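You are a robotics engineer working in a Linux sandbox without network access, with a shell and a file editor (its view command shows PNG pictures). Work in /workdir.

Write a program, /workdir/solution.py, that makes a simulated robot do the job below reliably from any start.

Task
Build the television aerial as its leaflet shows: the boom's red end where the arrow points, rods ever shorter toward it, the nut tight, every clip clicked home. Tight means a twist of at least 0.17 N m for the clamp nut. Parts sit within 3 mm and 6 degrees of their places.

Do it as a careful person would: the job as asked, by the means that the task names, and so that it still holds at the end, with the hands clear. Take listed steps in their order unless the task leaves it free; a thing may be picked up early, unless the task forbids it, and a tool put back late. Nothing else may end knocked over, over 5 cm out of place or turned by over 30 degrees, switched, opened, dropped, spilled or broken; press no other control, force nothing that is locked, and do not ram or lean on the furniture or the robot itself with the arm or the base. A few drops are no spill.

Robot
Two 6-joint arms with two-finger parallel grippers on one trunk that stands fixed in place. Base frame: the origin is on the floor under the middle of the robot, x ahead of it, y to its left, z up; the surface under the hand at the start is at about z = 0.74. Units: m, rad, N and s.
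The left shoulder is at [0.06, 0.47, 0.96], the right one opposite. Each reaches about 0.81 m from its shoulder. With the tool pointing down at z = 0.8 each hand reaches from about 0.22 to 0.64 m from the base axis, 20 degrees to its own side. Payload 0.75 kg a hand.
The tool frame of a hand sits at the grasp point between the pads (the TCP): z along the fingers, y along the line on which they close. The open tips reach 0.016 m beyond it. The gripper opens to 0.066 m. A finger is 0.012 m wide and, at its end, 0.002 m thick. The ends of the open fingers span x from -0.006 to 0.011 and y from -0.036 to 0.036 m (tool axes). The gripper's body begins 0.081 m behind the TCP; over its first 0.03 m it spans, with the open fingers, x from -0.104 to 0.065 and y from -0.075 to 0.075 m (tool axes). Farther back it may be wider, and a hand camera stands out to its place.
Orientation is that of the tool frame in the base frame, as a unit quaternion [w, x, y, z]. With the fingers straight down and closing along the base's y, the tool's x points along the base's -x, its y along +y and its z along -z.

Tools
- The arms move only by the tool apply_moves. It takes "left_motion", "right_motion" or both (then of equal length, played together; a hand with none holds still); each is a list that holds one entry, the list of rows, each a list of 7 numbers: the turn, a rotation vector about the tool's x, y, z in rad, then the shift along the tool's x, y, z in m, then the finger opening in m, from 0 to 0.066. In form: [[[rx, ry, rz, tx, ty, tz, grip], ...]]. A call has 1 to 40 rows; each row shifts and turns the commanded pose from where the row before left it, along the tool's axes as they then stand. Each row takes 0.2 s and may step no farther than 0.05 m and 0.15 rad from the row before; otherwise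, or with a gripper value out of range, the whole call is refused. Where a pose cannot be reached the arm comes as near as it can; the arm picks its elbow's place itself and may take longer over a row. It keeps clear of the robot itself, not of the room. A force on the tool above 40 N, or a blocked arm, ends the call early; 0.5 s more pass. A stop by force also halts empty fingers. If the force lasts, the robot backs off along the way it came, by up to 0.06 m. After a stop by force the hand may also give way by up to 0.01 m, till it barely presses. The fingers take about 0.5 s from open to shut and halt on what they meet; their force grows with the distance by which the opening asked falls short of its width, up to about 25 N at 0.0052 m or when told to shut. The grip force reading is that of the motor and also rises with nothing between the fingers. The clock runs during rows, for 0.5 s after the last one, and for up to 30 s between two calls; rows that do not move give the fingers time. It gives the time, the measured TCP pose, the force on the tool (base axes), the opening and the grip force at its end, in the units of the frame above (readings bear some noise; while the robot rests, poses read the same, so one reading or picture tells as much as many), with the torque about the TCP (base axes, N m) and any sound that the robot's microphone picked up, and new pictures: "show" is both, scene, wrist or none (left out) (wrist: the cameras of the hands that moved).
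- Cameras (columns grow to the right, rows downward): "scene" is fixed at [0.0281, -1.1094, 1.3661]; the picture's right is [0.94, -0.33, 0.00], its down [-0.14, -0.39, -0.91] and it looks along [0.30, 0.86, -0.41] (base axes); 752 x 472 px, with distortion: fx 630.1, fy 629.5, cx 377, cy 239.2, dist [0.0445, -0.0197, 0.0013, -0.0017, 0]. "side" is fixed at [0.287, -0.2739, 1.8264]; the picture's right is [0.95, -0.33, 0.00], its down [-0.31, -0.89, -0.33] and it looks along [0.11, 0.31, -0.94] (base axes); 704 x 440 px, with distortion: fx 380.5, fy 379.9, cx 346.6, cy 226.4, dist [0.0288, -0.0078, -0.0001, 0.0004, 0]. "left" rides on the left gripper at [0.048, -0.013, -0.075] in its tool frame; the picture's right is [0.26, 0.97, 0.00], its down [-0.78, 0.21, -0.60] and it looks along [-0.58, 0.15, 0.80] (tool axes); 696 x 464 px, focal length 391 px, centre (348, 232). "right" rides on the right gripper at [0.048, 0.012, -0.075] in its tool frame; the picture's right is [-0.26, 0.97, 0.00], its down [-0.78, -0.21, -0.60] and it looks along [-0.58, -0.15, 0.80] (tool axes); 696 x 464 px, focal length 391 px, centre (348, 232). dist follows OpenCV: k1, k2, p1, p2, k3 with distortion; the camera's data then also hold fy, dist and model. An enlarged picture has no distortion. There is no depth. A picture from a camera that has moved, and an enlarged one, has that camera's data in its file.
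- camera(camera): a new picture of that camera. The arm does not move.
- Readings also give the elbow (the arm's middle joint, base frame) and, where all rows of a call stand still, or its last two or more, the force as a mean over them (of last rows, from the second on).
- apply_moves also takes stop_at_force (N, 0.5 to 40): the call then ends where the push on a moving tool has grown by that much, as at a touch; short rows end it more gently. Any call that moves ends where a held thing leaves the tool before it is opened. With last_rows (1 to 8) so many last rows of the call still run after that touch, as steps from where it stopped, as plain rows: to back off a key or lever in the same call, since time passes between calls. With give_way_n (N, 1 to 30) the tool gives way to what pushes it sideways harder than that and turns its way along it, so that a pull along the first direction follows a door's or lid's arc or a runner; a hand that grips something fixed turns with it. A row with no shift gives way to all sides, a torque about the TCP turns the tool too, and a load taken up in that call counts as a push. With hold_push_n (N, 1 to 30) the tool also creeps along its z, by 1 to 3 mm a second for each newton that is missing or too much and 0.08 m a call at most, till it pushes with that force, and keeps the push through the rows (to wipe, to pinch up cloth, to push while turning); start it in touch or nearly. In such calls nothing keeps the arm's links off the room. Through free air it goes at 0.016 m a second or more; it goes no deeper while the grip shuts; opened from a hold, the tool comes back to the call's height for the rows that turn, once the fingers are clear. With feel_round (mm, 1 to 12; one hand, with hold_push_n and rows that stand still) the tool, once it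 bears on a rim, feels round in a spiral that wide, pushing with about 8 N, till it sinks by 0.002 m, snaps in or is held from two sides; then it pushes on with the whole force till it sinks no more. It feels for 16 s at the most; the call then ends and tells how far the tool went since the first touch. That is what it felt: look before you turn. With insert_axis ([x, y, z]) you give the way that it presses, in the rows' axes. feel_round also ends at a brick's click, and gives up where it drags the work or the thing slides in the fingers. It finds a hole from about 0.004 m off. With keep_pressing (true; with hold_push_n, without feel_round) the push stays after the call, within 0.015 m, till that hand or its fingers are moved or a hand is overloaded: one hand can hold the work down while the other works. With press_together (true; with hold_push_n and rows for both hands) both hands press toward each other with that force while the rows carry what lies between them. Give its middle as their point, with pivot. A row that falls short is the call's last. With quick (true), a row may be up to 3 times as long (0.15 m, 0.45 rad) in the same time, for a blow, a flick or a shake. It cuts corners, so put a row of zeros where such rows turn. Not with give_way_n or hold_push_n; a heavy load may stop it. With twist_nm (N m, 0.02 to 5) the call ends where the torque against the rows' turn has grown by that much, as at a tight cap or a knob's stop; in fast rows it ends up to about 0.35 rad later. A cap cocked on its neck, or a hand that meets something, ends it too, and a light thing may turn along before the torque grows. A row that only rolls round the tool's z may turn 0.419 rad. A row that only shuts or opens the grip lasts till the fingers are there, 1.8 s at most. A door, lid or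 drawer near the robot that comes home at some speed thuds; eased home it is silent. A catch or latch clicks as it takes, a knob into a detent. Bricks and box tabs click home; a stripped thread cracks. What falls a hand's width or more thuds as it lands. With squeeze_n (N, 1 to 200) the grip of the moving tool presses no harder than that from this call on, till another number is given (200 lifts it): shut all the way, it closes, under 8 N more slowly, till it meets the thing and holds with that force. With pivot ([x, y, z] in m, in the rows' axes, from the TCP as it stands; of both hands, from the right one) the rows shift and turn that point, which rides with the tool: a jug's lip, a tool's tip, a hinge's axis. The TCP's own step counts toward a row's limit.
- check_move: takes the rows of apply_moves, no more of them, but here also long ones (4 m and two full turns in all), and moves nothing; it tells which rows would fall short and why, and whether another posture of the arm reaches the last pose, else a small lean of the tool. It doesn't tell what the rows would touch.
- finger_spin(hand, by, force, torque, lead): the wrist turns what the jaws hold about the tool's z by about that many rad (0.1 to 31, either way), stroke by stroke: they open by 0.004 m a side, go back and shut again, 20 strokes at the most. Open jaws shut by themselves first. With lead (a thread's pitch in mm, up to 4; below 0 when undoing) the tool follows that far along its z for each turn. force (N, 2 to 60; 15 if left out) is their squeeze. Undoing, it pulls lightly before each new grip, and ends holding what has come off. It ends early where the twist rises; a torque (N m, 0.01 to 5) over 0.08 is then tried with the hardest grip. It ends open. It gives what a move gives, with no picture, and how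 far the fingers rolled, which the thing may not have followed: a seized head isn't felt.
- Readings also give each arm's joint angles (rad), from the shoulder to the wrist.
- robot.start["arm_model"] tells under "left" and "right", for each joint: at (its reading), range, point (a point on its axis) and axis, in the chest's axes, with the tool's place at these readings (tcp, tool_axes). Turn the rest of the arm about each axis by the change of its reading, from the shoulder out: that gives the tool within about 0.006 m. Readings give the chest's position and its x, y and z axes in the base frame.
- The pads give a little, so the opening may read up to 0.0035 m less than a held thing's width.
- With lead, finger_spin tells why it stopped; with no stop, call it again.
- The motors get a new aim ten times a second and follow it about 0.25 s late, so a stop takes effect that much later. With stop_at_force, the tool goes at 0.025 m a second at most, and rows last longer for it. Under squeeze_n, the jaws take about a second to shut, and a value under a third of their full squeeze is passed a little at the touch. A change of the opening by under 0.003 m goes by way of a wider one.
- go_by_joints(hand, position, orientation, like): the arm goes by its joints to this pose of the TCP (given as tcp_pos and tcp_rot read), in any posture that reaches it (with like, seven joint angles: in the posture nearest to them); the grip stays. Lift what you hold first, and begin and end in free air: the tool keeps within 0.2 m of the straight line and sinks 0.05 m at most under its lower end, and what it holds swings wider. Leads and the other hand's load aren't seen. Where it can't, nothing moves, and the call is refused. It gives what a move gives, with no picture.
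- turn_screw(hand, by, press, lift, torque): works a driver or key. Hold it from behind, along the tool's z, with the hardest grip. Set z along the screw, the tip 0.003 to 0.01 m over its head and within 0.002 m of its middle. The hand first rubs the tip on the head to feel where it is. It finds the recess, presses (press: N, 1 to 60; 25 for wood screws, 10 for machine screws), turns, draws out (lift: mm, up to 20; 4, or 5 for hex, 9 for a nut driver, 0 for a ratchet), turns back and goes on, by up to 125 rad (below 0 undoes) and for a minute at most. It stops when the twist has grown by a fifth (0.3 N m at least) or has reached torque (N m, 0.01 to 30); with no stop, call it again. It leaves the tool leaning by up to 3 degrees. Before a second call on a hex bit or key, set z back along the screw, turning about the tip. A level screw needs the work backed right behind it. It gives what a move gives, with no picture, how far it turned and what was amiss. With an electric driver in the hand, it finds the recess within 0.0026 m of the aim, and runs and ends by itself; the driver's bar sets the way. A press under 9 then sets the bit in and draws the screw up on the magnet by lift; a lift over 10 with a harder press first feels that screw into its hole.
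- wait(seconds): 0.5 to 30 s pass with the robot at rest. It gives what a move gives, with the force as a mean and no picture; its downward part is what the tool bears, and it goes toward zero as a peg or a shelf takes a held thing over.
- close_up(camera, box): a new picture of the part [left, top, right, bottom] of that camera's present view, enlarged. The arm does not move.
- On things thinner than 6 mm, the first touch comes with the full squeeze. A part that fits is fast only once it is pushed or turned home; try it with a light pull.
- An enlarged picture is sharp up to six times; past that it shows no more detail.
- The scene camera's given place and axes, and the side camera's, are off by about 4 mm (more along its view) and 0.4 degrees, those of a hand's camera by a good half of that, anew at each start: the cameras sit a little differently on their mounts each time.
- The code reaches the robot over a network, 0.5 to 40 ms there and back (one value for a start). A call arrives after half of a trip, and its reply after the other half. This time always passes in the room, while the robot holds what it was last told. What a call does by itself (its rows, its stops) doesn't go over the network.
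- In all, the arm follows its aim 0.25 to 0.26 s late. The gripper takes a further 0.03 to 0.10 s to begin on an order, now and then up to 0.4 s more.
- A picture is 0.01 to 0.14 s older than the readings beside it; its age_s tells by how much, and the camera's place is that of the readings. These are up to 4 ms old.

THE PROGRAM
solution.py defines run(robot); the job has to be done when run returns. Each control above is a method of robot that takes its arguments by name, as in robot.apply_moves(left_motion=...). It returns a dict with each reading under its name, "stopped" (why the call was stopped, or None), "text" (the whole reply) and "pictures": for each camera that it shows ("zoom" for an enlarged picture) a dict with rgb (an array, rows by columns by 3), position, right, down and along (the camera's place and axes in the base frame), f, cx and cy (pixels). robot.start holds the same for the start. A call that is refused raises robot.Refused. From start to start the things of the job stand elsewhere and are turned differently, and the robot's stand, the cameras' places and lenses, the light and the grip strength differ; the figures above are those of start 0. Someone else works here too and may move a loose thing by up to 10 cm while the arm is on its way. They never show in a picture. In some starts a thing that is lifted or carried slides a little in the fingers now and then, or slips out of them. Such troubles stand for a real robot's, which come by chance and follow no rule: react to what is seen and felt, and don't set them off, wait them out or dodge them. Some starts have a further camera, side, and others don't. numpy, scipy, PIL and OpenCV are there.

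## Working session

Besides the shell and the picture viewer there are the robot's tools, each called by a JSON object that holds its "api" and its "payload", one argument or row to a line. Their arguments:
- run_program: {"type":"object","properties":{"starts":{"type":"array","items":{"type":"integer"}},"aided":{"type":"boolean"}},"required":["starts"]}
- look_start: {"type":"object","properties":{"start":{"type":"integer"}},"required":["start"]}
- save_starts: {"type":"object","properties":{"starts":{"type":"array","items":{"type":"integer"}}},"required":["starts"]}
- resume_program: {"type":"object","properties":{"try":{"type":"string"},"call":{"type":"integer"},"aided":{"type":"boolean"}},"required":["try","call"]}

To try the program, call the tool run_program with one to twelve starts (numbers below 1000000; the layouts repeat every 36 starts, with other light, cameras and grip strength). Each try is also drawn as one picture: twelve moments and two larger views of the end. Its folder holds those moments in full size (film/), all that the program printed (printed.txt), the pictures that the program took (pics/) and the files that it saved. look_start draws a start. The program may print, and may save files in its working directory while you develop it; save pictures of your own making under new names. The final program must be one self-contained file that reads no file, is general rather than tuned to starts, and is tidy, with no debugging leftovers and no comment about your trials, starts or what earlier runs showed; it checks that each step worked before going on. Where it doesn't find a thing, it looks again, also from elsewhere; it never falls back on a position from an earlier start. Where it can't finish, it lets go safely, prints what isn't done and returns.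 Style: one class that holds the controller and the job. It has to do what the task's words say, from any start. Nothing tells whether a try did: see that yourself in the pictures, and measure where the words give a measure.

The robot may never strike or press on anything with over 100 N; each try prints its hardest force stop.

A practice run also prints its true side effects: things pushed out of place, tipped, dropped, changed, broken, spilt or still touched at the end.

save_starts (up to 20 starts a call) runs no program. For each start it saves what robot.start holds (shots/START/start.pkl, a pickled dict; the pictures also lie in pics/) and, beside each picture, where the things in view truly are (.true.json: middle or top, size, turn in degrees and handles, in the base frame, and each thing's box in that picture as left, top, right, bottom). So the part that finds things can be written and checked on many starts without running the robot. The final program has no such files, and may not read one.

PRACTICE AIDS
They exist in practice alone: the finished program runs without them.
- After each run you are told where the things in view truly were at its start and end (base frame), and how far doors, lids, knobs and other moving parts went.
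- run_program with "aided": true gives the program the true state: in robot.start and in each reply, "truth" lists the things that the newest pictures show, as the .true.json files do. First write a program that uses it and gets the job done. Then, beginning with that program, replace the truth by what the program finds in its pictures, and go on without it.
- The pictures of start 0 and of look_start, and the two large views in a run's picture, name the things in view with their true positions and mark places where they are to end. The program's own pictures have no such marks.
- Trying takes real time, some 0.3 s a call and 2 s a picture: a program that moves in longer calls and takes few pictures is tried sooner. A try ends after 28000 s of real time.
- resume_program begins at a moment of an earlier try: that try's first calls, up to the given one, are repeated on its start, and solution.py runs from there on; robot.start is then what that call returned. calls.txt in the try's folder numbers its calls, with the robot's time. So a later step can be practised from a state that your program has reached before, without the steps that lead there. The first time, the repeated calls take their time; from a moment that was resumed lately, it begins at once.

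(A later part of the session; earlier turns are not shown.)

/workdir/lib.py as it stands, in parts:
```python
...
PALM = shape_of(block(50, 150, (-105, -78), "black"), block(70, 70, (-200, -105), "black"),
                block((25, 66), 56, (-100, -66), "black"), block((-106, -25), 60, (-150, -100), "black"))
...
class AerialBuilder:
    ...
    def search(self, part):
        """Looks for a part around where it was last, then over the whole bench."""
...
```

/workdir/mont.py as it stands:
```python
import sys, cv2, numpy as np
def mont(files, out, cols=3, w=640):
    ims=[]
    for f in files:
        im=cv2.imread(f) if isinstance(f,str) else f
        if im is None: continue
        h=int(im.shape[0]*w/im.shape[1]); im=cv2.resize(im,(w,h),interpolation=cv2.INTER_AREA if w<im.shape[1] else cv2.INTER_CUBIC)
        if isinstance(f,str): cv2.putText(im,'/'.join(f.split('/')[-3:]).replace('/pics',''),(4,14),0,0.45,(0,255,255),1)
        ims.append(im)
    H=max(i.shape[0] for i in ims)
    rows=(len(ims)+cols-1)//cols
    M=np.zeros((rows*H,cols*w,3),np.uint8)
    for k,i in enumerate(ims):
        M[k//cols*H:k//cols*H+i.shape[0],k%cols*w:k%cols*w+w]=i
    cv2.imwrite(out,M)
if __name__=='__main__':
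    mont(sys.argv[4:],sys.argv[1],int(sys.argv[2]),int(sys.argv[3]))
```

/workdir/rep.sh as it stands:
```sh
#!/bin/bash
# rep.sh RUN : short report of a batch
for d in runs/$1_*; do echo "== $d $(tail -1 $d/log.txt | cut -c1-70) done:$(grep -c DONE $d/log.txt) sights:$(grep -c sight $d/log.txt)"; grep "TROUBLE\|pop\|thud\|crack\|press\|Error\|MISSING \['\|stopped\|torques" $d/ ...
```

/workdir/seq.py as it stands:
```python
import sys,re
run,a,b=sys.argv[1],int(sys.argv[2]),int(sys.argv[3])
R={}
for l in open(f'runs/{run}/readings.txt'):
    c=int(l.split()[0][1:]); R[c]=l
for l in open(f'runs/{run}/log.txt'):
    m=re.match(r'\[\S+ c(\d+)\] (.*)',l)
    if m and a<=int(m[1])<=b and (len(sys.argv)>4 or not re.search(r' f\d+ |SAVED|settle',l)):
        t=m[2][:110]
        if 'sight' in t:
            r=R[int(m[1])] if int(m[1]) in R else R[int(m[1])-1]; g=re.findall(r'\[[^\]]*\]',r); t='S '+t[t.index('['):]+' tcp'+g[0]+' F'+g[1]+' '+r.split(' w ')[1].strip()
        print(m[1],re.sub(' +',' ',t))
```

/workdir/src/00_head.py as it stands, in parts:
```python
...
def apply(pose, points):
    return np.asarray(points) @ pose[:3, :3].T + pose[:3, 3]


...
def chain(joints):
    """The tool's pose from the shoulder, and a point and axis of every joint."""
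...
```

{"api": "run_program", "payload": {
  "starts": [4,7,8,9,10,11,12,14]
}}

```text
start 4: the program ran to its end; ended at 1256 s after 676 calls; force stops 0; side effects: none; picture: runs/044_start4/film.png
truly, at the start (base frame, m): aerial foot middle [0.538, -0.069, 0.784], turned 177.0 degrees; aerial boom middle [0.345, -0.098, 0.763], turned -99.0 degrees; washer middle [0.335, -0.428, 0.757], turned -90.0 degrees; balun board middle [0.43, -0.36, 0.756], turned 65.0 degrees; clamp nut middle [0.58, -0.163, 0.748], turned 6.0 degrees; gain knob middle [0.63, -0.311, 0.748], turned -94.0 degrees; brown director middle [0.518, 0.24, 0.758], turned 176.0 degrees; red director middle [0.4, 0.248, 0.758], turned 0.0 degrees; orange director middle [0.704, 0.209, 0.75], turned -121.0 degrees; yellow director middle [0.466, 0.084, 0.75], turned -164.0 degrees; green director middle [0.698, 0.33, 0.75], turned 95.0 degrees; blue director middle [0.576, 0.238, 0.758], turned 9.0 degrees; purple director middle [0.307, 0.242, 0.758], turned -175.0 degrees; grey director middle [0.368, 0.202, 0.758], turned 172.0 degrees; folded dipole middle [0.5, -0.428, 0.758], turned 0.0 degrees; dipole cover middle [0.412, -0.527, 0.756], turned -71.0 degrees
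truly, at the end (base frame, m): aerial foot middle [0.447, -0.112, 0.784], turned 86.0 degrees; aerial boom middle [0.447, -0.11, 0.807], turned 86.0 degrees; balun board middle [0.437, -0.25, 0.827], turned -94.0 degrees; clamp nut middle [0.447, -0.112, 0.824], turned 25.0 degrees; gain knob middle [0.487, -0.115, 0.773], turned -98.0 degrees; brown director middle [0.44, -0.205, 0.817], turned -94.0 degrees; red director middle [0.443, -0.16, 0.817], turned 86.0 degrees; orange director middle [0.45, -0.071, 0.817], turned 86.0 degrees; yellow director middle [0.452, -0.038, 0.817], turned 86.0 degrees; green director middle [0.454, -0.005, 0.817], turned 86.0 degrees; blue director middle [0.456, 0.028, 0.817], turned 87.0 degrees; purple director middle [0.458, 0.061, 0.817], turned 86.0 degrees; grey director middle [0.461, 0.094, 0.817], turned 86.0 degrees; folded dipole middle [0.437, -0.25, 0.816], turned 86.0 degrees; dipole cover middle [0.437, -0.25, 0.83], turned -94.0 degrees; reflector bracket middle [0.433, -0.307, 0.842], turned 86.0 degrees
Trouble: the foot is not where it was
Trouble: the foot is not where it was
The aerial is built.
troubles 2

start 7: the program ran to its end; ended at 1027 s after 550 calls; force stops 0; side effects: none; picture: runs/044_start7/film.png
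truly, at the start (base frame, m): aerial foot middle [0.562, 0.075, 0.784], turned 44.0 degrees; aerial boom middle [0.318, 0.108, 0.763], turned -91.0 degrees; washer middle [0.335, -0.228, 0.757], turned -90.0 degrees; balun board middle [0.387, 0.039, 0.748], turned -119.0 degrees; clamp nut middle [0.566, -0.102, 0.748], turned 33.0 degrees; gain knob middle [0.422, -0.043, 0.748], turned 154.0 degrees; brown director middle [0.695, 0.467, 0.75], turned 171.0 degrees; red director middle [0.484, 0.382, 0.758], turned 174.0 degrees; orange director middle [0.61, 0.294, 0.75], turned 143.0 degrees; yellow director middle [0.298, 0.543, 0.756], turned -167.0 degrees; green director middle [0.468, 0.234, 0.75], turned 87.0 degrees; blue director middle [0.611, 0.511, 0.758], turned 168.0 degrees; purple director middle [0.374, 0.425, 0.758], turned -110.0 degrees; grey director middle [0.441, 0.548, 0.751], turned 117.0 degrees; folded dipole middle [0.5, -0.228, 0.758], turned 0.0 degrees; dipole cover middle [0.442, -0.337, 0.755], turned 7.0 degrees
truly, at the end (base frame, m): aerial foot middle [0.412, -0.027, 0.784], turned 85.0 degrees; aerial boom middle [0.412, -0.024, 0.807], turned 85.0 degrees; clamp nut middle [0.412, -0.027, 0.824], turned 19.0 degrees; gain knob middle [0.452, -0.031, 0.773], turned -132.0 degrees; brown director middle [0.404, -0.119, 0.817], turned 85.0 degrees; red director middle [0.408, -0.074, 0.817], turned -95.0 degrees; orange director middle [0.416, 0.014, 0.817], turned 85.0 degrees; yellow director middle [0.419, 0.047, 0.817], turned 85.0 degrees; green director middle [0.421, 0.08, 0.817], turned -95.0 degrees; blue director middle [0.424, 0.113, 0.817], turned 85.0 degrees; purple director middle [0.427, 0.146, 0.817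], turned -95.0 degrees; grey director middle [0.43, 0.179, 0.817], turned -95.0 degrees; folded dipole middle [0.401, -0.165, 0.816], turned 85.0 degrees; dipole cover middle [0.401, -0.165, 0.83], turned 85.0 degrees; reflector bracket middle [0.396, -0.222, 0.842], turned 85.0 degrees; reflector rod middle [0.394, -0.239, 0.843], turned 85.0 degrees
The aerial is built.
troubles 0

start 8: the program ran to its end; ended at 1058 s after 486 calls; force stops 2, the hardest at 48 N; side effects: none; picture: runs/044_start8/film.png
truly, at the start (base frame, m): aerial foot middle [0.573, -0.188, 0.784], turned 52.0 degrees; aerial boom middle [0.271, -0.075, 0.747], turned -91.0 degrees; washer middle [0.335, -0.478, 0.757], turned -90.0 degrees; balun board middle [0.671, -0.333, 0.748], turned 173.0 degrees; clamp nut middle [0.304, -0.377, 0.752], turned -3.0 degrees; gain knob middle [0.34, -0.576, 0.752], turned -12.0 degrees; brown director middle [0.519, 0.263, 0.758], turned 121.0 degrees; red director middle [0.388, 0.147, 0.758], turned -59.0 degrees; orange director middle [0.413, 0.009, 0.75], turned 26.0 degrees; yellow director middle [0.354, 0.285, 0.757], turned -166.0 degrees; green director middle [0.562, 0.039, 0.75], turned -166.0 degrees; blue director middle [0.701, 0.21, 0.75], turned 76.0 degrees; purple director middle [0.507, 0.037, 0.75], turned 11.0 degrees; grey director middle [0.637, 0.039, 0.75], turned -178.0 degrees; folded dipole middle [0.409, -0.33, 0.75], turned 173.0 degrees; dipole cover middle [0.488, -0.582, 0.756], turned 35.0 degrees
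truly, at the end (base frame, m): aerial foot middle [0.415, -0.062, 0.784], turned 105.0 degrees; aerial boom middle [0.415, -0.059, 0.807], turned 105.0 degrees; balun board middle [0.671, -0.333, 0.748], turned 173.0 degrees; clamp nut middle [0.415, -0.062, 0.824], turned -74.0 degrees; gain knob middle [0.454, -0.051, 0.773], turned 119.0 degrees; brown director middle [0.44, -0.15, 0.817], turned 105.0 degrees; red director middle [0.428, -0.107, 0.817], turned -75.0 degrees; orange director middle [0.326, -0.422, 0.755], turned 93.0 degrees; yellow director middle [0.354, 0.285, 0.757], turned -166.0 degrees; green director middle [0.562, 0.039, 0.75], turned -166.0 degrees; blue director middle [0.701, 0.21, 0.75], turned 76.0 degrees; purple director middle [0.458, 0.129, 0.758], turned 121.0 degrees; grey director middle [0.637, 0.039, 0.75], turned -178.0 degrees; folded dipole middle [0.518, -0.468, 0.758], turned -149.0 degrees; dipole cover middle [0.488, -0.582, 0.756], turned 35.0 degrees; reflector bracket middle [0.505, -0.35, 0.775], turned 179.0 degrees
Trouble: the orange director is not where it was
Trouble: the orange director is not in the fingers as it should be
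Trouble: the orange director is not where it was
Trouble: the arm was stopped: stopped in row 4 (right hand): the force on the tool passed its limit at 48 N (the readings are from after the stop); the commanded pose is now the measured one
Trouble: the arm was stopped: stopped in row 4 (right hand): the force on the tool passed its limit at 40 N (the readings are from after the stop); the commanded pose is now the measured one
Trouble: the orange director is not where it was
Trouble: the fingers did not close on the orange director
Trouble: the fingers did not close on the orange director
Trouble: the fingers did not close on the orange director
Trouble: the fingers did not close on the orange director
Not done: fitting the orange director, fitting the yellow director, fitting the green director, fitting the blue director, fitting the purple director, fitting the grey director, fitting the dipole, fitting the balun, fitting the cover, fitting the bracket, fitting the low reflector, fitting the high reflector
troubles 10

start 9: the program ran to its end; ended at 1106 s after 630 calls; force stops 1, the hardest at 40 N; side effects: none; picture: runs/044_start9/film.png
truly, at the start (base frame, m): aerial foot middle [0.543, 0.026, 0.784], turned 165.0 degrees; aerial boom middle [0.316, 0.013, 0.763], turned -94.0 degrees; washer middle [0.335, -0.328, 0.757], turned -90.0 degrees; balun board middle [0.377, -0.319, 0.756], turned 53.0 degrees; clamp nut middle [0.467, -0.307, 0.756], turned 132.0 degrees; gain knob middle [0.329, -0.414, 0.756], turned -143.0 degrees; brown director middle [0.672, 0.2, 0.75], turned 169.0 degrees; red director middle [0.4, 0.348, 0.758], turned 0.0 degrees; orange director middle [0.6, 0.348, 0.758], turned 0.0 degrees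; yellow director middle [0.518, 0.181, 0.75], turned -100.0 degrees; green director middle [0.554, 0.402, 0.758], turned -13.0 degrees; blue director middle [0.684, 0.413, 0.75], turned 152.0 degrees; purple director middle [0.545, 0.224, 0.75], turned 89.0 degrees; grey director middle [0.41, 0.23, 0.75], turned 81.0 degrees; folded dipole middle [0.549, -0.162, 0.75], turned -156.0 degrees; dipole cover middle [0.464, -0.428, 0.757], turned 34.0 degrees
truly, at the end (base frame, m): aerial foot middle [0.398, -0.082, 0.784], turned 83.0 degrees; aerial boom middle [0.398, -0.08, 0.807], turned 83.0 degrees; washer middle [0.398, -0.083, 0.816], turned 163.0 degrees; balun board middle [0.381, -0.219, 0.827], turned 83.0 degrees; clamp nut middle [0.398, -0.082, 0.824], turned 21.0 degrees; gain knob middle [0.438, -0.087, 0.773], turned 39.0 degrees; brown director middle [0.387, -0.174, 0.817], turned -98.0 degrees; red director middle [0.392, -0.129, 0.817], turned 84.0 degrees; orange director middle [0.403, -0.041, 0.817], turned 83.0 degrees; yellow director middle [0.407, -0.008, 0.817], turned -97.0 degrees; green director middle [0.411, 0.025, 0.817], turned -97.0 degrees; blue director middle [0.415, 0.057, 0.817], turned 83.0 degrees; purple director middle [0.419, 0.09, 0.817], turned 83.0 degrees; grey director middle [0.423, 0.123, 0.817], turned -97.0 degrees; folded dipole middle [0.381, -0.22, 0.816], turned 83.0 degrees; dipole cover middle [0.381, -0.22, 0.83], turned 83.0 degrees
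Trouble: the arm was stopped: stopped in row 2 (left hand): the force on the tool passed its limit at 40 N (the readings are from after the stop) (hand on the robot's body); the commanded pose is now the measured one
The aerial is built.
troubles 1

start 10: the program ran to its end; ended at 1145 s after 624 calls; force stops 0; side effects: none; picture: runs/044_start10/film.png
truly, at the start (base frame, m): aerial foot middle [0.545, -0.074, 0.784], turned 3.0 degrees; aerial boom middle [0.361, -0.08, 0.757], turned -86.0 degrees; washer middle [0.335, -0.428, 0.757], turned -90.0 degrees; balun board middle [0.482, -0.197, 0.748], turned -44.0 degrees; clamp nut middle [0.456, -0.317, 0.748], turned 94.0 degrees; gain knob middle [0.444, -0.255, 0.748], turned 137.0 degrees; brown director middle [0.495, 0.075, 0.75], turned -139.0 degrees; red director middle [0.592, 0.239, 0.758], turned 1.0 degrees; orange director middle [0.712, 0.237, 0.75], turned 141.0 degrees; yellow director middle [0.318, 0.251, 0.758], turned -1.0 degrees; green director middle [0.478, 0.248, 0.758], turned -1.0 degrees; blue director middle [0.613, 0.35, 0.746], turned -86.0 degrees; purple director middle [0.352, 0.311, 0.758], turned 4.0 degrees; grey director middle [0.402, 0.31, 0.758], turned 17.0 degrees; folded dipole middle [0.5, -0.428, 0.758], turned 0.0 degrees; dipole cover middle [0.4, -0.535, 0.755], turned 5.0 degrees
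truly, at the end (base frame, m): aerial foot middle [0.418, -0.133, 0.784], turned 88.0 degrees; aerial boom middle [0.417, -0.131, 0.807], turned 88.0 degrees; balun board middle [0.412, -0.271, 0.827], turned 88.0 degrees; clamp nut middle [0.418, -0.133, 0.824], turned -15.0 degrees; gain knob middle [0.458, -0.134, 0.773], turned -4.0 degrees; brown director middle [0.414, -0.226, 0.817], turned -92.0 degrees; red director middle [0.416, -0.181, 0.817], turned -92.0 degrees; orange director middle [0.418, -0.092, 0.817], turned 88.0 degrees; yellow director middle [0.419, -0.059, 0.817], turned -92.0 degrees; green director middle [0.42, -0.026, 0.817], turned 88.0 degrees; blue director middle [0.421, 0.007, 0.817], turned -92.0 degrees; purple director middle [0.422, 0.04, 0.817], turned -92.0 degrees; grey director middle [0.423, 0.073, 0.817], turned -92.0 degrees; folded dipole middle [0.413, -0.272, 0.816], turned 88.0 degrees; dipole cover middle [0.413, -0.272, 0.83], turned 88.0 degrees; reflector bracket middle [0.411, -0.329, 0.842], turned 88.0 degrees
Trouble: the foot is not where it was
The aerial is built.
troubles 1

start 11: the program ran to its end; ended at 1139 s after 619 calls; force stops 0; side effects: none; picture: runs/044_start11/film.png
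truly, at the start (base frame, m): aerial foot middle [0.603, -0.095, 0.784], turned -86.0 degrees; aerial boom middle [0.279, -0.014, 0.747], turned 92.0 degrees; washer middle [0.335, -0.328, 0.757], turned -90.0 degrees; balun board middle [0.381, -0.319, 0.756], turned 75.0 degrees; clamp nut middle [0.415, -0.178, 0.748], turned -11.0 degrees; gain knob middle [0.296, -0.433, 0.748], turned 46.0 degrees; brown director middle [0.615, 0.378, 0.758], turned 95.0 degrees; red director middle [0.595, 0.176, 0.75], turned -178.0 degrees; orange director middle [0.711, 0.291, 0.75], turned -43.0 degrees; yellow director middle [0.32, 0.348, 0.758], turned 0.0 degrees; green director middle [0.448, 0.447, 0.756], turned -19.0 degrees; blue director middle [0.477, 0.292, 0.758], turned -2.0 degrees; purple director middle [0.36, 0.348, 0.758], turned 0.0 degrees; grey director middle [0.395, 0.144, 0.75], turned -12.0 degrees; folded dipole middle [0.5, -0.328, 0.758], turned 0.0 degrees; dipole cover middle [0.359, -0.26, 0.758], turned -70.0 degrees
truly, at the end (base frame, m): aerial foot middle [0.423, -0.129, 0.784], turned 83.0 degrees; aerial boom middle [0.423, -0.127, 0.807], turned 83.0 degrees; balun board middle [0.406, -0.266, 0.827], turned -97.0 degrees; clamp nut middle [0.423, -0.129, 0.824], turned 175.0 degrees; gain knob middle [0.463, -0.134, 0.773], turned 179.0 degrees; brown director middle [0.412, -0.221, 0.817], turned 83.0 degrees; red director middle [0.417, -0.176, 0.817], turned -97.0 degrees; orange director middle [0.428, -0.088, 0.817], turned 83.0 degrees; yellow director middle [0.432, -0.055, 0.817], turned -97.0 degrees; green director middle [0.436, -0.023, 0.817], turned -97.0 degrees; blue director middle [0.441, 0.01, 0.817],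 turned 83.0 degrees; purple director middle [0.445, 0.043, 0.817], turned -97.0 degrees; grey director middle [0.449, 0.076, 0.817], turned 83.0 degrees; folded dipole middle [0.406, -0.267, 0.816], turned 83.0 degrees; dipole cover middle [0.406, -0.267, 0.83], turned 82.0 degrees; reflector bracket middle [0.399, -0.323, 0.842], turned 82.0 degrees
Trouble: the balun is not where it was
The aerial is built.
troubles 1

start 12: the program ran to its end; ended at 1117 s after 644 calls; force stops 0; side effects: none; picture: runs/044_start12/film.png
truly, at the start (base frame, m): aerial foot middle [0.58, -0.104, 0.784], turned -40.0 degrees; aerial boom middle [0.38, 0.006, 0.747], turned -92.0 degrees; washer middle [0.336, -0.321, 0.757], turned -90.0 degrees; balun board middle [0.43, -0.064, 0.748], turned -78.0 degrees; clamp nut middle [0.333, -0.216, 0.75], turned -177.0 degrees; gain knob middle [0.297, -0.38, 0.756], turned -62.0 degrees; brown director middle [0.457, 0.417, 0.758], turned -170.0 degrees; red director middle [0.35, 0.433, 0.758], turned 93.0 degrees; orange director middle [0.647, 0.303, 0.75], turned -137.0 degrees; yellow director middle [0.321, 0.326, 0.758], turned -177.0 degrees; green director middle [0.614, 0.064, 0.75], turned 102.0 degrees; blue director middle [0.428, 0.189, 0.75], turned 10.0 degrees; purple director middle [0.36, 0.348, 0.758], turned 0.0 degrees; grey director middle [0.614, 0.198, 0.75], turned -95.0 degrees; folded dipole middle [0.501, -0.321, 0.758], turned 0.0 degrees; dipole cover middle [0.362, -0.391, 0.758], turned 87.0 degrees
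truly, at the end (base frame, m): aerial foot middle [0.409, -0.111, 0.784], turned 84.0 degrees; aerial boom middle [0.409, -0.108, 0.807], turned 84.0 degrees; balun board middle [0.394, -0.248, 0.827], turned -96.0 degrees; clamp nut middle [0.409, -0.111, 0.824], turned -162.0 degrees; gain knob middle [0.449, -0.115, 0.773], turned 83.0 degrees; brown director middle [0.399, -0.203, 0.817], turned 84.0 degrees; red director middle [0.404, -0.158, 0.817], turned -96.0 degrees; orange director middle [0.413, -0.069, 0.817], turned -96.0 degrees; yellow director middle [0.416, -0.037, 0.817], turned 84.0 degrees; green director middle [0.42, -0.004, 0.817], turned -95.0 degrees; blue director middle [0.423, 0.029, 0.817], turned 84.0 degrees; purple director middle [0.426, 0.062, 0.817], turned -96.0 degrees; grey director middle [0.43, 0.095, 0.817], turned -96.0 degrees; folded dipole middle [0.395, -0.249, 0.816], turned 84.0 degrees; dipole cover middle [0.395, -0.249, 0.83], turned -96.0 degrees; reflector bracket middle [0.389, -0.305, 0.842], turned 84.0 degrees
The aerial is built.
troubles 0

start 14: the program ran to its end; ended at 1106 s after 590 calls; force stops 0; side effects: none; picture: runs/044_start14/film.png
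truly, at the start (base frame, m): aerial foot middle [0.57, 0.129, 0.784], turned 3.0 degrees; aerial boom middle [0.392, 0.093, 0.747], turned -99.0 degrees; washer middle [0.335, -0.228, 0.757], turned -90.0 degrees; balun board middle [0.424, -0.279, 0.756], turned 142.0 degrees; clamp nut middle [0.452, -0.106, 0.748], turned -29.0 degrees; gain knob middle [0.452, -0.048, 0.748], turned 163.0 degrees; brown director middle [0.545, 0.297, 0.75], turned -171.0 degrees; red director middle [0.4, 0.448, 0.758], turned 0.0 degrees; orange director middle [0.703, 0.445, 0.75], turned -115.0 degrees; yellow director middle [0.32, 0.448, 0.758], turned 0.0 degrees; green director middle [0.526, 0.526, 0.758], turned -79.0 degrees; blue director middle [0.636, 0.263, 0.75], turned 41.0 degrees; purple director middle [0.36, 0.448, 0.758], turned 0.0 degrees; grey director middle [0.42, 0.338, 0.75], turned -92.0 degrees; folded dipole middle [0.522, -0.259, 0.758], turned -154.0 degrees; dipole cover middle [0.53, -0.008, 0.75], turned 170.0 degrees
truly, at the end (base frame, m): aerial foot middle [0.415, -0.04, 0.784], turned 85.0 degrees; aerial boom middle [0.416, -0.037, 0.807], turned 85.0 degrees; balun board middle [0.405, -0.177, 0.827], turned 85.0 degrees; clamp nut middle [0.415, -0.04, 0.824], turned -121.0 degrees; gain knob middle [0.455, -0.044, 0.773], turned 74.0 degrees; brown director middle [0.408, -0.132, 0.817], turned 85.0 degrees; red director middle [0.412, -0.087, 0.817], turned 85.0 degrees; orange director middle [0.419, 0.001, 0.817], turned -95.0 degrees; yellow director middle [0.422, 0.034, 0.817], turned -95.0 degrees; green director middle [0.425, 0.067, 0.817], turned 85.0 degrees; blue director middle [0.427, 0.1, 0.817], turned 85.0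 degrees; purple director middle [0.43, 0.133, 0.817], turned -95.0 degrees; grey director middle [0.433, 0.166, 0.817], turned -95.0 degrees; folded dipole middle [0.404, -0.178, 0.816], turned 85.0 degrees; dipole cover middle [0.404, -0.178, 0.83], turned 85.0 degrees; reflector bracket middle [0.399, -0.235, 0.842], turned 85.0 degrees
The aerial is built.
troubles 0
```

```bash
cd /workdir; export OMP_NUM_THREADS=1; cp -r src tmp/src_0040; ./rep.sh 044 | cut -c1-130; python3 seq.py 044_start8 0 999 | grep -v "^[0-9]* S \|off " | cut -c1-150 | tail -50
```

```text
== runs/044_start10 [1145.4 c625] SAVED end real 1489 cpu 97 MB 511 done:18 sights:99
[500.1 c218] torques [15.2 16.3 16.2 19.1 21.3 18.2 23.2 20.2 24.2 25.1 28.2 30.1 26.2]
[1015.4 c551] TROUBLE the foot is not where it was
== runs/044_start11 [1139.4 c620] SAVED end real 1466 cpu 86 MB 484 done:18 sights:93
[148.1 c55] TROUBLE the balun is not where it was
[597.5 c277] torques [20.2 22.1 22.2 21.2 27.8 21.3 28.2 25.2 30.8]
== runs/044_start12 [1117.4 c645] SAVED end real 1472 cpu 83 MB 506 done:18 sights:109
[530.2 c242] torques [11.1 13.  11.   7.   8.1  6.9 11.  -3.   5.   7.  -3.  15.9 25.9 25.8 22.8 25.8 19.3 29.9]
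== runs/044_start14 [1105.5 c591] SAVED end real 1492 cpu 88 MB 488 done:18 sights:85
[598.8 c288] torques [26.  28.  29.1 31. ]
== runs/044_start4 [1256.3 c677] SAVED end real 1636 cpu 119 MB 505 done:18 sights:98
[454.6 c230] torques [14.7 10.  14.8 13.6 11.8 11.7 14.8  7.  10.1  9.   6.2 12.8 15.6 16.7 15.7 10.1  9.7  9.1 11.1 12.6 13.8  7.
[559.8 c275] torques [18.  18.1 11.1 17.  16.8 16.1 20.1 21.2 30.9 31.9 28.  27. ]
[1046.5 c569] TROUBLE the foot is not where it was
[1124.5 c606] TROUBLE the foot is not where it was
== runs/044_start7 [1027.0 c551] SAVED end real 1332 cpu 73 MB 490 done:18 sights:73
[522.5 c238] torques [20.  27.  23.  23.  22.  19.  21.  23.9 13.1 15.  10.  14.  10.   7.   6.   2.1 -3.   5.1  4.  19.  26.  28.
[691.8 c335]    ROBOT ['heard: pop']
[696.5 c338] press yellow director 4 5
== runs/044_start8 [1058.0 c487] SAVED end real 1243 cpu 117 MB 529 done:6 sights:43
[542.3 c266] torques [ 4.9 10.   8.8  7.8  9.8 15.  14.8  7.8 11.   8.9 13.9 16.9 16.9 15.9  8.9  7.9  8.8  6.9  7.8  8.   7.8  7.
[585.2 c287] torques [36.8 38.8 22.9 41.8 38.9]
[714.8 c371] TROUBLE the orange director is not where it was
[751.3 c383] TROUBLE the orange director is not in the fingers as it should be
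[763.6 c390] TROUBLE the orange director is not where it was
[800.3 c399]    ROBOT ['stopped in row 4 (right hand): the force on the tool passed its limit at 48 N (the readings are from after
[800.3 c399] TROUBLE the arm was stopped: stopped in row 4 (right hand): the force on the tool passed its limit at 48 N (the readi
[817.0 c404]    ROBOT ['stopped in row 4 (right hand): the force on the tool passed its limit at 40 N (the readings are from after
[817.0 c404] TROUBLE the arm was stopped: stopped in row 4 (right hand): the force on the tool passed its limit at 40 N (the readi
[845.9 c419] TROUBLE the orange director is not where it was
[890.5 c435] TROUBLE the fingers did not close on the orange director
[927.3 c450] TROUBLE the fingers did not close on the orange director
== runs/044_start9 [1105.7 c631] SAVED end real 1410 cpu 86 MB 503 done:18 sights:101
[502.7 c235] torques [22. 12. 17. 12. 13. 10.  6.  6.  1. -3.  6. 15. 25. 32. 34. 33. 36.]
[620.3 c303]    ROBOT ["stopped in row 2 (left hand): the force on the tool passed its limit at 40 N (the readings are from after 
[620.3 c303] TROUBLE the arm was stopped: stopped in row 2 (left hand): the force on the tool passed its limit at 40 N (the readin
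376 shift orange director right 2.95 [ 533.3 -227.1 737.6] 150
380 gripped orange director 4.5 6 28.9
383  slid orange director 0.0269 0.0674
383 TROUBLE the orange director is not in the fingers as it should be
390 TROUBLE the orange director is not where it was
395 shift orange director right 12.1 [ 334.8 -428.5 745.6] -29.6
399  ROBOT ['stopped in row 4 (right hand): the force on the tool passed its limit at 48 N (the readings are fro
399 TROUBLE the arm was stopped: stopped in row 4 (right hand): the force on the tool passed its limit at 48 N (th
399 shift orange director right 12.1 [ 334.8 -428.5 745.6] 0.403
404  ROBOT ['stopped in row 4 (right hand): the force on the tool passed its limit at 40 N (the readings are fro
404 TROUBLE the arm was stopped: stopped in row 4 (right hand): the force on the tool passed its limit at 40 N (th
404 shift orange director right 12.7 [ 309.6 -428.7 747. ] 0.403
411 gripped orange director 4.5 6 29.3
414  slid orange director 0.411 0.475
419 TROUBLE the orange director is not where it was
424 shift orange director right 14.9 [ 309.8 -453.8 747. ] 30.4
426  ROBOT ["right hand out of reach, approached as far as the arm can: row 18 (row 18: the arm would meet the r
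427  ROBOT ["right hand out of reach, approached as far as the arm can: row 1 (row 1: the arm would meet the rob
428  ROBOT ["right hand out of reach, approached as far as the arm can: row 1 (row 1: the arm would meet the rob
429  ROBOT ["right hand out of reach, approached as far as the arm can: row 1 (row 1: the arm would meet the rob
430  ROBOT ["right hand out of reach, approached as far as the arm can: row 1 (row 1: the arm would meet the rob
431  ROBOT ["right hand out of reach, approached as far as the arm can: row 1 (row 1: the arm would meet the rob
432 gripped orange director 0 6 23
435 TROUBLE the fingers did not close on the orange director
440 shift orange director right 15.5 [ 334.9 -453.5 746.3] 30.4
441  ROBOT ["right hand out of reach, approached as far as the arm can: row 13 (row 13: the arm would meet the r
442  ROBOT ["right hand out of reach, approached as far as the arm can: row 2 (row 2: the arm would meet the rob
443  ROBOT ["right hand out of reach, approached as far as the arm can: row 1 (row 1: the arm would meet the rob
444  ROBOT ["right hand out of reach, approached as far as the arm can: row 1 (row 1: the arm would meet the rob
445  ROBOT ["right hand out of reach, approached as far as the arm can: row 2 (row 2: the arm would meet the rob
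446  ROBOT ["right hand out of reach, approached as far as the arm can: row 1 (row 1: the arm would meet the rob
447 gripped orange director 0 6 22.5
450 TROUBLE the fingers did not close on the orange director
455 shift orange director right 16.4 [ 309.8 -453.8 747. ] 30.4
458  ROBOT ["right hand out of reach, approached as far as the arm can: row 2 (row 2: the arm would meet the rob
464  ROBOT ["right hand out of reach, approached as far as the arm can: row 15 (row 15: the arm would meet the r
466  ROBOT ["right hand out of reach, approached as far as the arm can: row 14 (row 14: the arm would meet the r
467 gripped orange director 0 6 22.9
468  ROBOT ["right hand out of reach, approached as far as the arm can: row 4 (row 4: the arm would meet the rob
470 TROUBLE the fingers did not close on the orange director
475 shift orange director right 17 [ 334.9 -453.5 746.3] 30.4
476  ROBOT ["right hand out of reach, approached as far as the arm can: row 13 (row 13: the arm would meet the r
477  ROBOT ["right hand out of reach, approached as far as the arm can: row 2 (row 2: the arm would meet the rob
478  ROBOT ["right hand out of reach, approached as far as the arm can: row 2 (row 2: the arm would meet the rob
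479  ROBOT ["right hand out of reach, approached as far as the arm can: row 2 (row 2: the arm would meet the rob
480  ROBOT ["right hand out of reach, approached as far as the arm can: row 1 (row 1: the arm would meet the rob
481  ROBOT ["right hand out of reach, approached as far as the arm can: row 1 (row 1: the arm would meet the rob
482 gripped orange director 0 6 21.1
483  ROBOT ["right hand out of reach, approached as far as the arm can: row 4 (row 4: the arm would meet the rob
485 TROUBLE the fingers did not close on the orange director
```

View /workdir/runs/044_start8/film.png

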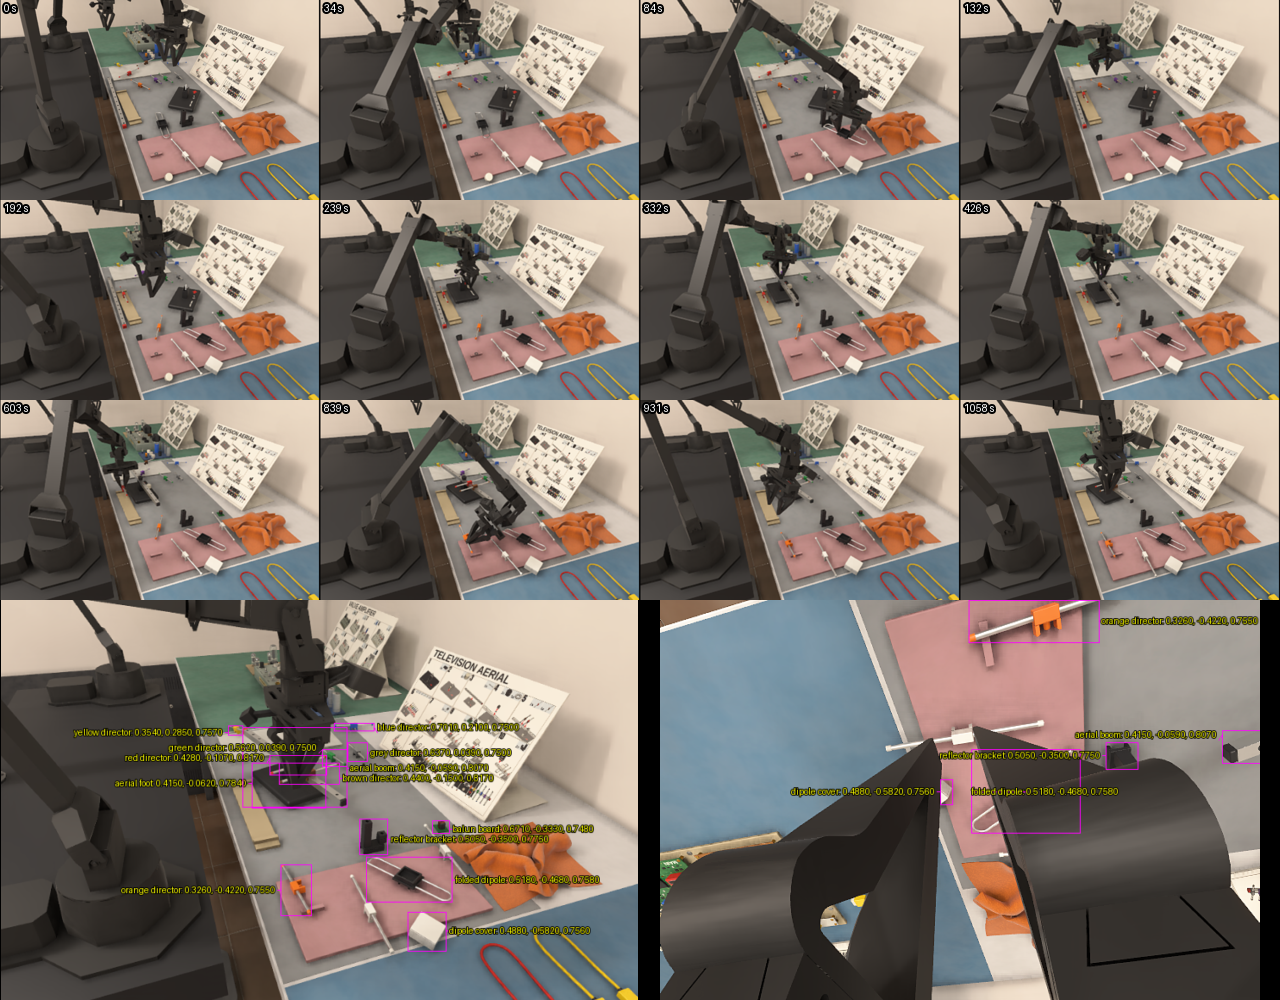

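```bash
cd /workdir; export OMP_NUM_THREADS=1; grep -n "stroke\|torques\|shift\|\] seat" runs/044_start8/log.txt | cut -c1-220 | head -32; grep "track foot" runs/044_start8/log.txt | awk -F'c' '{print}' | sed -n '/c26[0-9]\|c27[0-9]\|c28[0-9]\|c29[0-9]/p' | cut -c1-140; python3 seq.py 044_start8 368 419 all | cut -c1-150 | grep -v settle
```

```text
28:[39.7 c15] shift dipole right 0.299 [ 510.1 -477.3  745.6] -150
38:[90.8 c28] shift red director left 2.14 [307.3 -78.7 745.6] 0.403
49:[123.2 c43] shift orange director right 1.88 [ 384.2 -353.2  737.6] 150
62:[154.6 c59] shift purple director left 2.77 [455.9 122.3 745.6] 120
72:[185.9 c73] shift foot right 0.648 [405.  -70.  737.6] 90
85:[217.5 c86] seat knob right 1.71 [ 11.9   2.5 -99.3]
109:[245.4 c105] seat boom right 0.954 [  -1.6    0.3 -100. ]
142:[279.1 c130] seat washer right 1.79 [  -0.2    0.  -100. ]
171:[303.6 c151] seat nut right 0.976 [  8.4  10.1 -99.1]
216:[362.9 c188] stroke 5.39 0.0307 False 20.8
219:[387.0 c196] stroke 5.39 0.0998 False 19.5
224:[415.4 c206] stroke 5.39 0.0778 False 19.5
229:[443.3 c216] stroke 5.38 0.0482 False 19.5
233:[473.6 c225] stroke 5.39 0.0797 False 19.5
237:[503.4 c234] stroke 5.39 0.151 True 19.5
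241:[542.3 c266] torques [ 4.9 10.   8.8  7.8  9.8 15.  14.8  7.8 11.   8.9 13.9 16.9 16.9 15.9  8.9  7.9  8.8  6.9  7.8  8.   7.8  7.9  9.1 12. ]
245:[561.8 c273] stroke 4.81 0.00967 True 19.8
251:[585.2 c287] torques [36.8 38.8 22.9 41.8 38.9]
255:[589.7 c291] seat red director right 0.416 [  -0.4   -0.8 -100. ]
287:[623.0 c316] shift brown director left 1.68 [281.2  71.1 737.6] -180
300:[655.5 c332] seat brown director right 0.93 [ 12.5   0.4 -99.2]
344:[708.8 c369] seat orange director right 0.902 [ 12.1   0.2 -99.3]
350:[727.3 c376] shift orange director right 2.95 [ 533.3 -227.1  737.6] 150
366:[778.8 c395] shift orange director right 12.1 [ 334.8 -428.5  745.6] -29.6
373:[800.3 c399] shift orange director right 12.1 [ 334.8 -428.5  745.6] 0.403
381:[817.0 c404] shift orange director right 12.7 [ 309.6 -428.7  747. ] 0.403
398:[859.8 c424] shift orange director right 14.9 [ 309.8 -453.8  747. ] 30.4
415:[906.2 c440] shift orange director right 15.5 [ 334.9 -453.5  746.3] 30.4
432:[940.5 c455] shift orange director right 16.4 [ 309.8 -453.8  747. ] 30.4
447:[1032.3 c475] shift orange director right 17 [ 334.9 -453.5  746.3] 30.4
[546.7 c269]  f126 track foot v [101] 0.61 of 818 [-0.2  0.5  0.2  1.   3.3  3.3]
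[572.0 c276]  f127 track foot v [102] 0.62 of 826 [ 0.5  0.1 -0.3 -0.5 -2.8 -3. ]
[589.7 c291]  f128 track foot v [103] 0.73 of 816 [-0.3 -1.6  1.4 -2.7 -1.4 -2.7]
369  f175 track foot v [132] 0.69 of 1120 [-0.3 -2. 2.9 -4.4 -0.9 -2. ]
369  f176 check brown director v [132] 0.65 of 141 [ 0.3 0.6 -1.5 12.6 -15.7 -2.8]
369 DONE brown director
369 SAVED real 874 cpu 52 MB 529
369 seat orange director right 0.902 [ 12.1 0.2 -99.3]
370  f177 track orange director v [133] 0.58 of 142 [-0.4 -0.4 -0.9 -1.4 -0.2 -0.1]
371  f178 track orange director v [133, 134] 0.01 of 190 [ 0. 0.4 -0.8 0.3 -0.3 1.5]
371 TROUBLE the orange director is not where it was
371 SAVED real 880 cpu 53 MB 529
376  f179 find orange director v [137, 138] 0.63 of 83 [0.]
376 shift orange director right 2.95 [ 533.3 -227.1 737.6] 150
377  f180 track orange director v [140] 0.58 of 104 [-1.5 0.6 -0.8 -0.8 -0.8 4.5]
378  f181 track orange director v [140, 141] 0.57 of 149 [ 0.1 0.7 -0. -1.9 1.4 -0.2]
380 gripped orange director 4.5 6 28.9
380  off [-0.1 -0.8 -0.1 5.2 0.6 -2.7]
381  f182 hold orange director v [142] 0.50 of 158 [ 0.6 -0.5 0.3 4.4 5.9 -4.7]
383  f183 poor hold orange director v [143] 0.03 of 161 [0.]
383  slid orange director 0.0269 0.0674
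383  f184 hold orange director v [143] 0.07 of 147 [ -1.6 -0.1 5.7 -0.1 -260.2 0.5]
383 TROUBLE the orange director is not in the fingers as it should be
383 SAVED real 923 cpu 61 MB 529
390  f185 track orange director v [144] 0.08 of 100 [ 6.7 4.1 -0.6 3.1 -0.4 -41.9]
390 TROUBLE the orange director is not where it was
390 SAVED real 936 cpu 61 MB 529
395  f186 find orange director v [145, 149] 0.46 of 145 [0.]
395 shift orange director right 12.1 [ 334.8 -428.5 745.6] -29.6
396  f187 track orange director v [150] 0.44 of 180 [ 0.7 -4. -1.3 -1.7 0.6 -16.7]
397  f188 track orange director v [150, 151] 0.51 of 158 [ 3. 0.9 -2.6 -1.9 -0.8 4.8]
399  ROBOT ['stopped in row 4 (right hand): the force on the tool passed its limit at 48 N (the readings are fro
399 TROUBLE the arm was stopped: stopped in row 4 (right hand): the force on the tool passed its limit at 48 N (th
399 SAVED real 981 cpu 72 MB 529
399 shift orange director right 12.1 [ 334.8 -428.5 745.6] 0.403
400  f189 track orange director v [152] 0.48 of 200 [ 0.5 5.7 0.3 4.1 -2.2 1. ]
401  f190 track orange director v [152, 153] 0.47 of 182 [-0.2 -0.3 0.2 1.5 -2.3 3.2]
404  ROBOT ['stopped in row 4 (right hand): the force on the tool passed its limit at 40 N (the readings are fro
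404 TROUBLE the arm was stopped: stopped in row 4 (right hand): the force on the tool passed its limit at 40 N (th
404 SAVED real 997 cpu 75 MB 529
404 shift orange director right 12.7 [ 309.6 -428.7 747. ] 0.403
405  f191 track orange director v [154] 0.40 of 189 [ 1. 0.5 0.2 -3.2 4.2 3. ]
406  f192 track orange director v [154, 155] 0.49 of 234 [-0.6 -2.9 -0.8 -1.2 0.7 -1.2]
411 gripped orange director 4.5 6 29.3
411  off [ 1.3 0.9 1. -2.7 2.5 -6. ]
412  f193 hold orange director v [156] 0.56 of 75 [ 0.6 -0.2 0.3 -0.1 -1.6 -0.9]
414  f194 poor hold orange director v [157] 0.41 of 76 [0.]
414  slid orange director 0.411 0.475
414  f195 hold orange director v [157] 0.47 of 66 [ -0.5 -0.6 3.8 2.9 -23.9 -3.3]
419  f196 track orange director v [158] 0.14 of 183 [-0.2 1.6 -0.7 -0.2 0.1 40.1]
419 TROUBLE the orange director is not where it was
419 SAVED real 1031 cpu 79 MB 529
```

```bash
cd /workdir; export OMP_NUM_THREADS=1; grep -E "^c(39[5-9]|40[0-4]|42[5-7]) " runs/044_start8/readings.txt | cut -c1-170; echo; grep -E "^c(29[89]|30[0-5]) " runs/044_start9/readings.txt | cut -c1-170; python3 seq.py 044_start9 290 306 all | cut -c1-170; grep -h "stroke" runs/044_start*/log.txt | awk '{print $4,$5,$6}' | tr '\n' ';'
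```

```text
c395 778.8 r [ 321.3 -285.5  913.2] F [-9.3 -7.9 -0.2] T [ 15. -21.  -4.] q [ 36.5  17.4 100.3   2.4  88.4  -6.7] w 65.9 0
c396 795.7 r [ 328.9 -264.2  807.8] F [1.  3.5 4.1] T [-20.   3. -16.] q [  57.8   21.3  127.3  -48.6   48.4 -129.5] w 65.9 0
c397 797.0 r [ 353.5 -286.9  772.1] F [-5.7 -5.6  5.5] T [-20.  -2. -13.] q [  52.    27.7  127.5  -57.    43.5 -123.8] w 13.1 0
c398 799.1 r [ 365.1 -292.1  757.5] F [-17.7  -2.7  19. ] T [30. 25.  9.] q [  49.8   30.6  126.7  -61.2   41.6 -120.7] w 12.5 0
c399 800.3 r [ 371.6 -287.9  758.1] F [-12.2  -5.3  16.5] T [20. 10. 18.] q [  50.5   31.7  126.3  -65.3   42.9 -123. ] w 12.8 0
c400 810.3 r [ 298.6 -304.9  806.2] F [-4.  -2.7  5. ] T [-18.   0. -12.] q [ 57.5  15.9 136.9 -47.8  45.3  58.3] w 65.9 0
c401 812.2 r [ 332.8 -317.4  773.6] F [-5.4 -5.3  5.9] T [-25.  -8. -12.] q [ 51.6  24.2 135.7 -61.9  41.2  63.1] w 12.8 0
c402 814.2 r [ 342.9 -325.8  757.7] F [-9.7 -1.3 12.6] T [16. 31. 10.] q [ 49.   27.5 135.6 -68.3  39.3  68. ] w 12.8 0
c403 815.7 r [ 343.3 -325.7  757.3] F [-17.1   4.9  19.5] T [-12.  20.  -9.] q [ 49.   27.6 135.6 -68.7  39.3  67.6] w 12.5 0
c404 817.0 r [ 342.8 -325.4  757.5] F [-4.5 -0.6  5.3] T [21. 19. 12.] q [ 49.2  27.7 135.7 -68.8  39.5  68. ] w 12.5 0
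c425 877.2 r [ 287.3 -421.8  866.3] F [1.3 0.7 5.8] T [-19.  11. -21.] q [ 38.9  -8.1 149.3 -39.4  47.9  17. ] w 65.9 0
c426 881.4 r [ 287.7 -421.7  839.6] F [ 1.4 -1.2  2.9] T [6. 2. 0.] q [  38.7   -2.1  150.9  -44.8   42.5 -106. ] w 65.9 0
c427 882.7 r [ 287.8 -422.5  838.5] F [ 1.3 -0.4  4.1] T [-2.  5. -7.] q [  38.4   -1.9  150.9  -44.9   42.3 -106.3] w 17.9 0

c298 614.4 l [307.6 -38.7 781.6] F [-4.6 14.5  5.7] T [24.  2. 26.] q [-75.2  50.7  74.7  48.1  56.7 -15.7] w 4.6 33
c299 615.5 l [307.8 -40.9 774.6] F [-3.2  7.3  6.6] T [ 40. -12.  18.] q [-75.2  51.8  74.   48.2  56.2 -16.1] w 4.6 33
c300 616.9 l [307.7 -41.3 774.6] F [-0.8  2.9 -1.2] T [  3. -12.  -5.] q [-75.2  51.8  74.   48.2  56.1 -15.9] w 4.6 33
c301 617.8 l [307.7 -41.6 774.8] F [-1.1  1.1 -1. ] T [ 3. -6. -3.] q [-75.2  51.8  73.9  48.1  56.1 -15.9] w 23.5 0
c302 619.1 l [297.9 -35.4 792.2] F [ 11.9 -17.5 -12.2] T [-12. -20.  -2.] q [-76.2  48.9  76.   47.3  58.3 -16.3] w 23.5 0
c303 620.3 l [297.9 -22.8 808.9] F [ 1.6 -5.8 -0.8] T [25. -4. 26.] q [-76.4  46.3  77.8  47.2  61.3 -17.6] w 65.6 0
c304 624.5 l [ 303.   500.6 1019.5] F [-1.2 -1.  -7.6] T [ 13. -31.   6.] q [  8.1 -20.7 119.3  -1.2  84.7   4.3] w 65.6 0
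290  f138 track brown director v [109] 0.67 of 126 [ 1.7 0.2 1.5 -2.7 -0. -0.7]
291  f139 track brown director v [109, 110] 0.64 of 180 [ 0.3 -0.6 0.2 -0.7 -2. -0.9]
292  settle [ 1.6 2.3 2.3 0.4 -8.3 1.1]
293  settle [ 0.9 -0.3 1.4 2.1 -1. 0.1]
294  settle [-0.1 -0.1 0.4 -1. -0.9 -1.1]
295 gripped brown director 4.6 6 32.6
295  off [-0.1 -1.3 0.3 -0.6 -2.5 1.1]
296  f140 hold brown director v [111] 0.67 of 185 [ 0.1 -0. -0.3 4.1 -5.3 0.4]
298  f141 hold brown director v [112] 0.72 of 177 [ 0.1 0.2 -0.1 -6.4 1.5 1.3]
303  ROBOT ["stopped in row 2 (left hand): the force on the tool passed its limit at 40 N (the readings are from
303 TROUBLE the arm was stopped: stopped in row 2 (left hand): the force on the tool passed its limit at 40 N (the
303 SAVED real 734 cpu 50 MB 503
303 seat brown director right 0.424 [ 0.8 0.5 -100. ]
305  f142 track brown director v [113] 0.48 of 156 [-1.7 -0.1 -0.1 -0.4 -2.1 10.4]
306  f143 track brown director v [113, 114] 0.46 of 204 [-0.1 -0.3 0.4 1.1 -1.2 1. ]
5.4 0.0692 False;5.39 0.0561 False;5.39 0.0783 False;5.4 0.0614 False;5.39 0.0501 False;5.39 0.0588 False;5.37 0.196 True;5.39 0.0985 False;5.4 0.0602 False;5.39 0.0123 False;5.39 0.0199 False;5.39 0.09 False;5.39 0.0494 False;5.37 -0.122 True;5.39 0.0107 False;5.39 0.0301 False;5.39 0.0676 False;5.39 0.087 False;5.39 0.0292 False;5.39 0.057 False;5.11 -0.177 True;5.4 0.000589 False;5.39 0.0303 False;5.39 0.0407 False;5.39 0.0406 False;5.39 0.0797 False;5.39 0.0107 False;5.3 -0.13 True;5.39 0.0881 False;5.39 0.0526 False;5.39 0.0789 False;5.39 0.167 True;5.39 0.0371 False;5.38 0.0936 False;5.05 -0.176 True;5.39 0.0688 False;5.39 0.0602 False;5.39 0.06 False;5.39 0.0798 False;5.39 0.0404 False;5.39 0.0205 False;5.18 -0.179 True;5.39 0.0307 False;5.39 0.0998 False;5.39 0.0778 False;5.38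 0.0482 False;5.39 0.0797 False;5.39 0.151 True;4.81 0.00967 True;5.4 0.0389 False;5.39 0.0799 False;5.39 -0.00921 False;5.39 0.0415 False;5.39 0.0186 False;5.38 0.0196 False;5.15 -0.0886 True;
```

```bash
cd /workdir; export OMP_NUM_THREADS=1; cat > body.py <<'E'
from off import *
import re
PC=np.vstack(PALM.corners)
for d in sorted(glob.glob('runs/03[6-8]_*')+glob.glob('runs/044_*')):
    try: calls={int(m[1]) for l in open(d+'/log.txt') if "robot's body" in l for m in [re.search(r' c(\d+)\]',l)]}
    except Exception: continue
    last=None
    for l in open(d+'/readings.txt'):
        c=int(l.split()[0][1:])
        if c not in calls and not ('044_start9' in d and c==302): continue
        g=re.findall(r'\[([^\]]*)\]',l); q=np.radians([float(x) for x in g[3].split()]); s=1 if l.split()[2]=='l' else -1
        t,p,a=chain(q); sh=np.array([.06,.47*s,.96]); w=p[3]+sh; P=apply(t,PC)+sh
        if last is not None and np.abs(w-last).max()<.006: continue
        last=w; k=np.argmin(P[:,0]+P[:,2]); k2=np.argmin(P[:,0]); r=np.hypot(*(P-sh)[:,:2].T)
        print(d[5:],c,s,'wrist',(w*1e3).round(),'low',(P[k]*1e3).round(),'near',(P[k2]*1e3).round(),'r %.0f z %.0f'%(r.min()*1e3,P[r.argmin(),2]*1e3))
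E
python3 body.py; python3 -c "
from mont import mont
mont(['start0/pics/000_scene.png','start0/pics/000_side.png','runs/044_start8/views/143.png','runs/044_start8/views/151.png'],'tmp/m.png',2,750)"
```

```text
036_start11 29 -1 wrist [146. -16. 918.] low [173. -39. 799.] near [123.  19. 891.] r 417 z 832
036_start14 28 1 wrist [144.  -9. 919.] low [175. -25. 801.] near [121.  27. 894.] r 429 z 841
036_start6 230 1 wrist [147.  -3. 899.] low [181.  13. 782.] near [124. -39. 873.] r 443 z 814
036_start6 234 1 wrist [142.  -9. 916.] low [172. -42. 801.] near [119. -44. 890.] r 447 z 831
038_start1 599 1 wrist [141. 135. 969.] low [171. 157. 822.] near [112. 168. 946.] r 289 z 876
038_start11 29 -1 wrist [148. -14. 919.] low [173. -37. 800.] near [125.  21. 892.] r 418 z 832
038_start6 226 1 wrist [146.  -3. 900.] low [177. -36. 785.] near [123. -38. 874.] r 442 z 816
038_start6 230 1 wrist [141.  -6. 911.] low [172. -37. 795.] near [119. -41. 884.] r 442 z 827
038_start6 475 1 wrist [195.  85. 923.] low [143. 168. 852.] near [143. 168. 852.] r 277 z 875
038_start6 489 1 wrist [232.   9. 941.] low [151.  76. 835.] near [138.  53. 878.] r 365 z 865
044_start8 426 -1 wrist [ 219. -342. 1005.] low [ 146. -362.  878.] near [ 130. -398.  945.] r 99 z 901
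044_start8 441 -1 wrist [ 192. -306.  978.] low [ 178. -341.  838.] near [ 149. -331.  976.] r 133 z 859
044_start8 458 -1 wrist [ 234. -354.  968.] low [ 168. -359.  835.] near [ 154. -339.  878.] r 138 z 883
044_start8 476 -1 wrist [ 190. -304.  980.] low [ 176. -339.  840.] near [ 147. -329.  978.] r 132 z 918
044_start8 479 -1 wrist [ 181. -312.  974.] low [ 163. -353.  836.] near [ 138. -379.  879.] r 115 z 859
044_start9 302 1 wrist [182. -27. 941.] low [199.   2. 799.] near [153.   7. 919.] r 455 z 847
044_start9 303 1 wrist [179. -22. 956.] low [197.   9. 815.] near [149.  10. 935.] r 447 z 864
```

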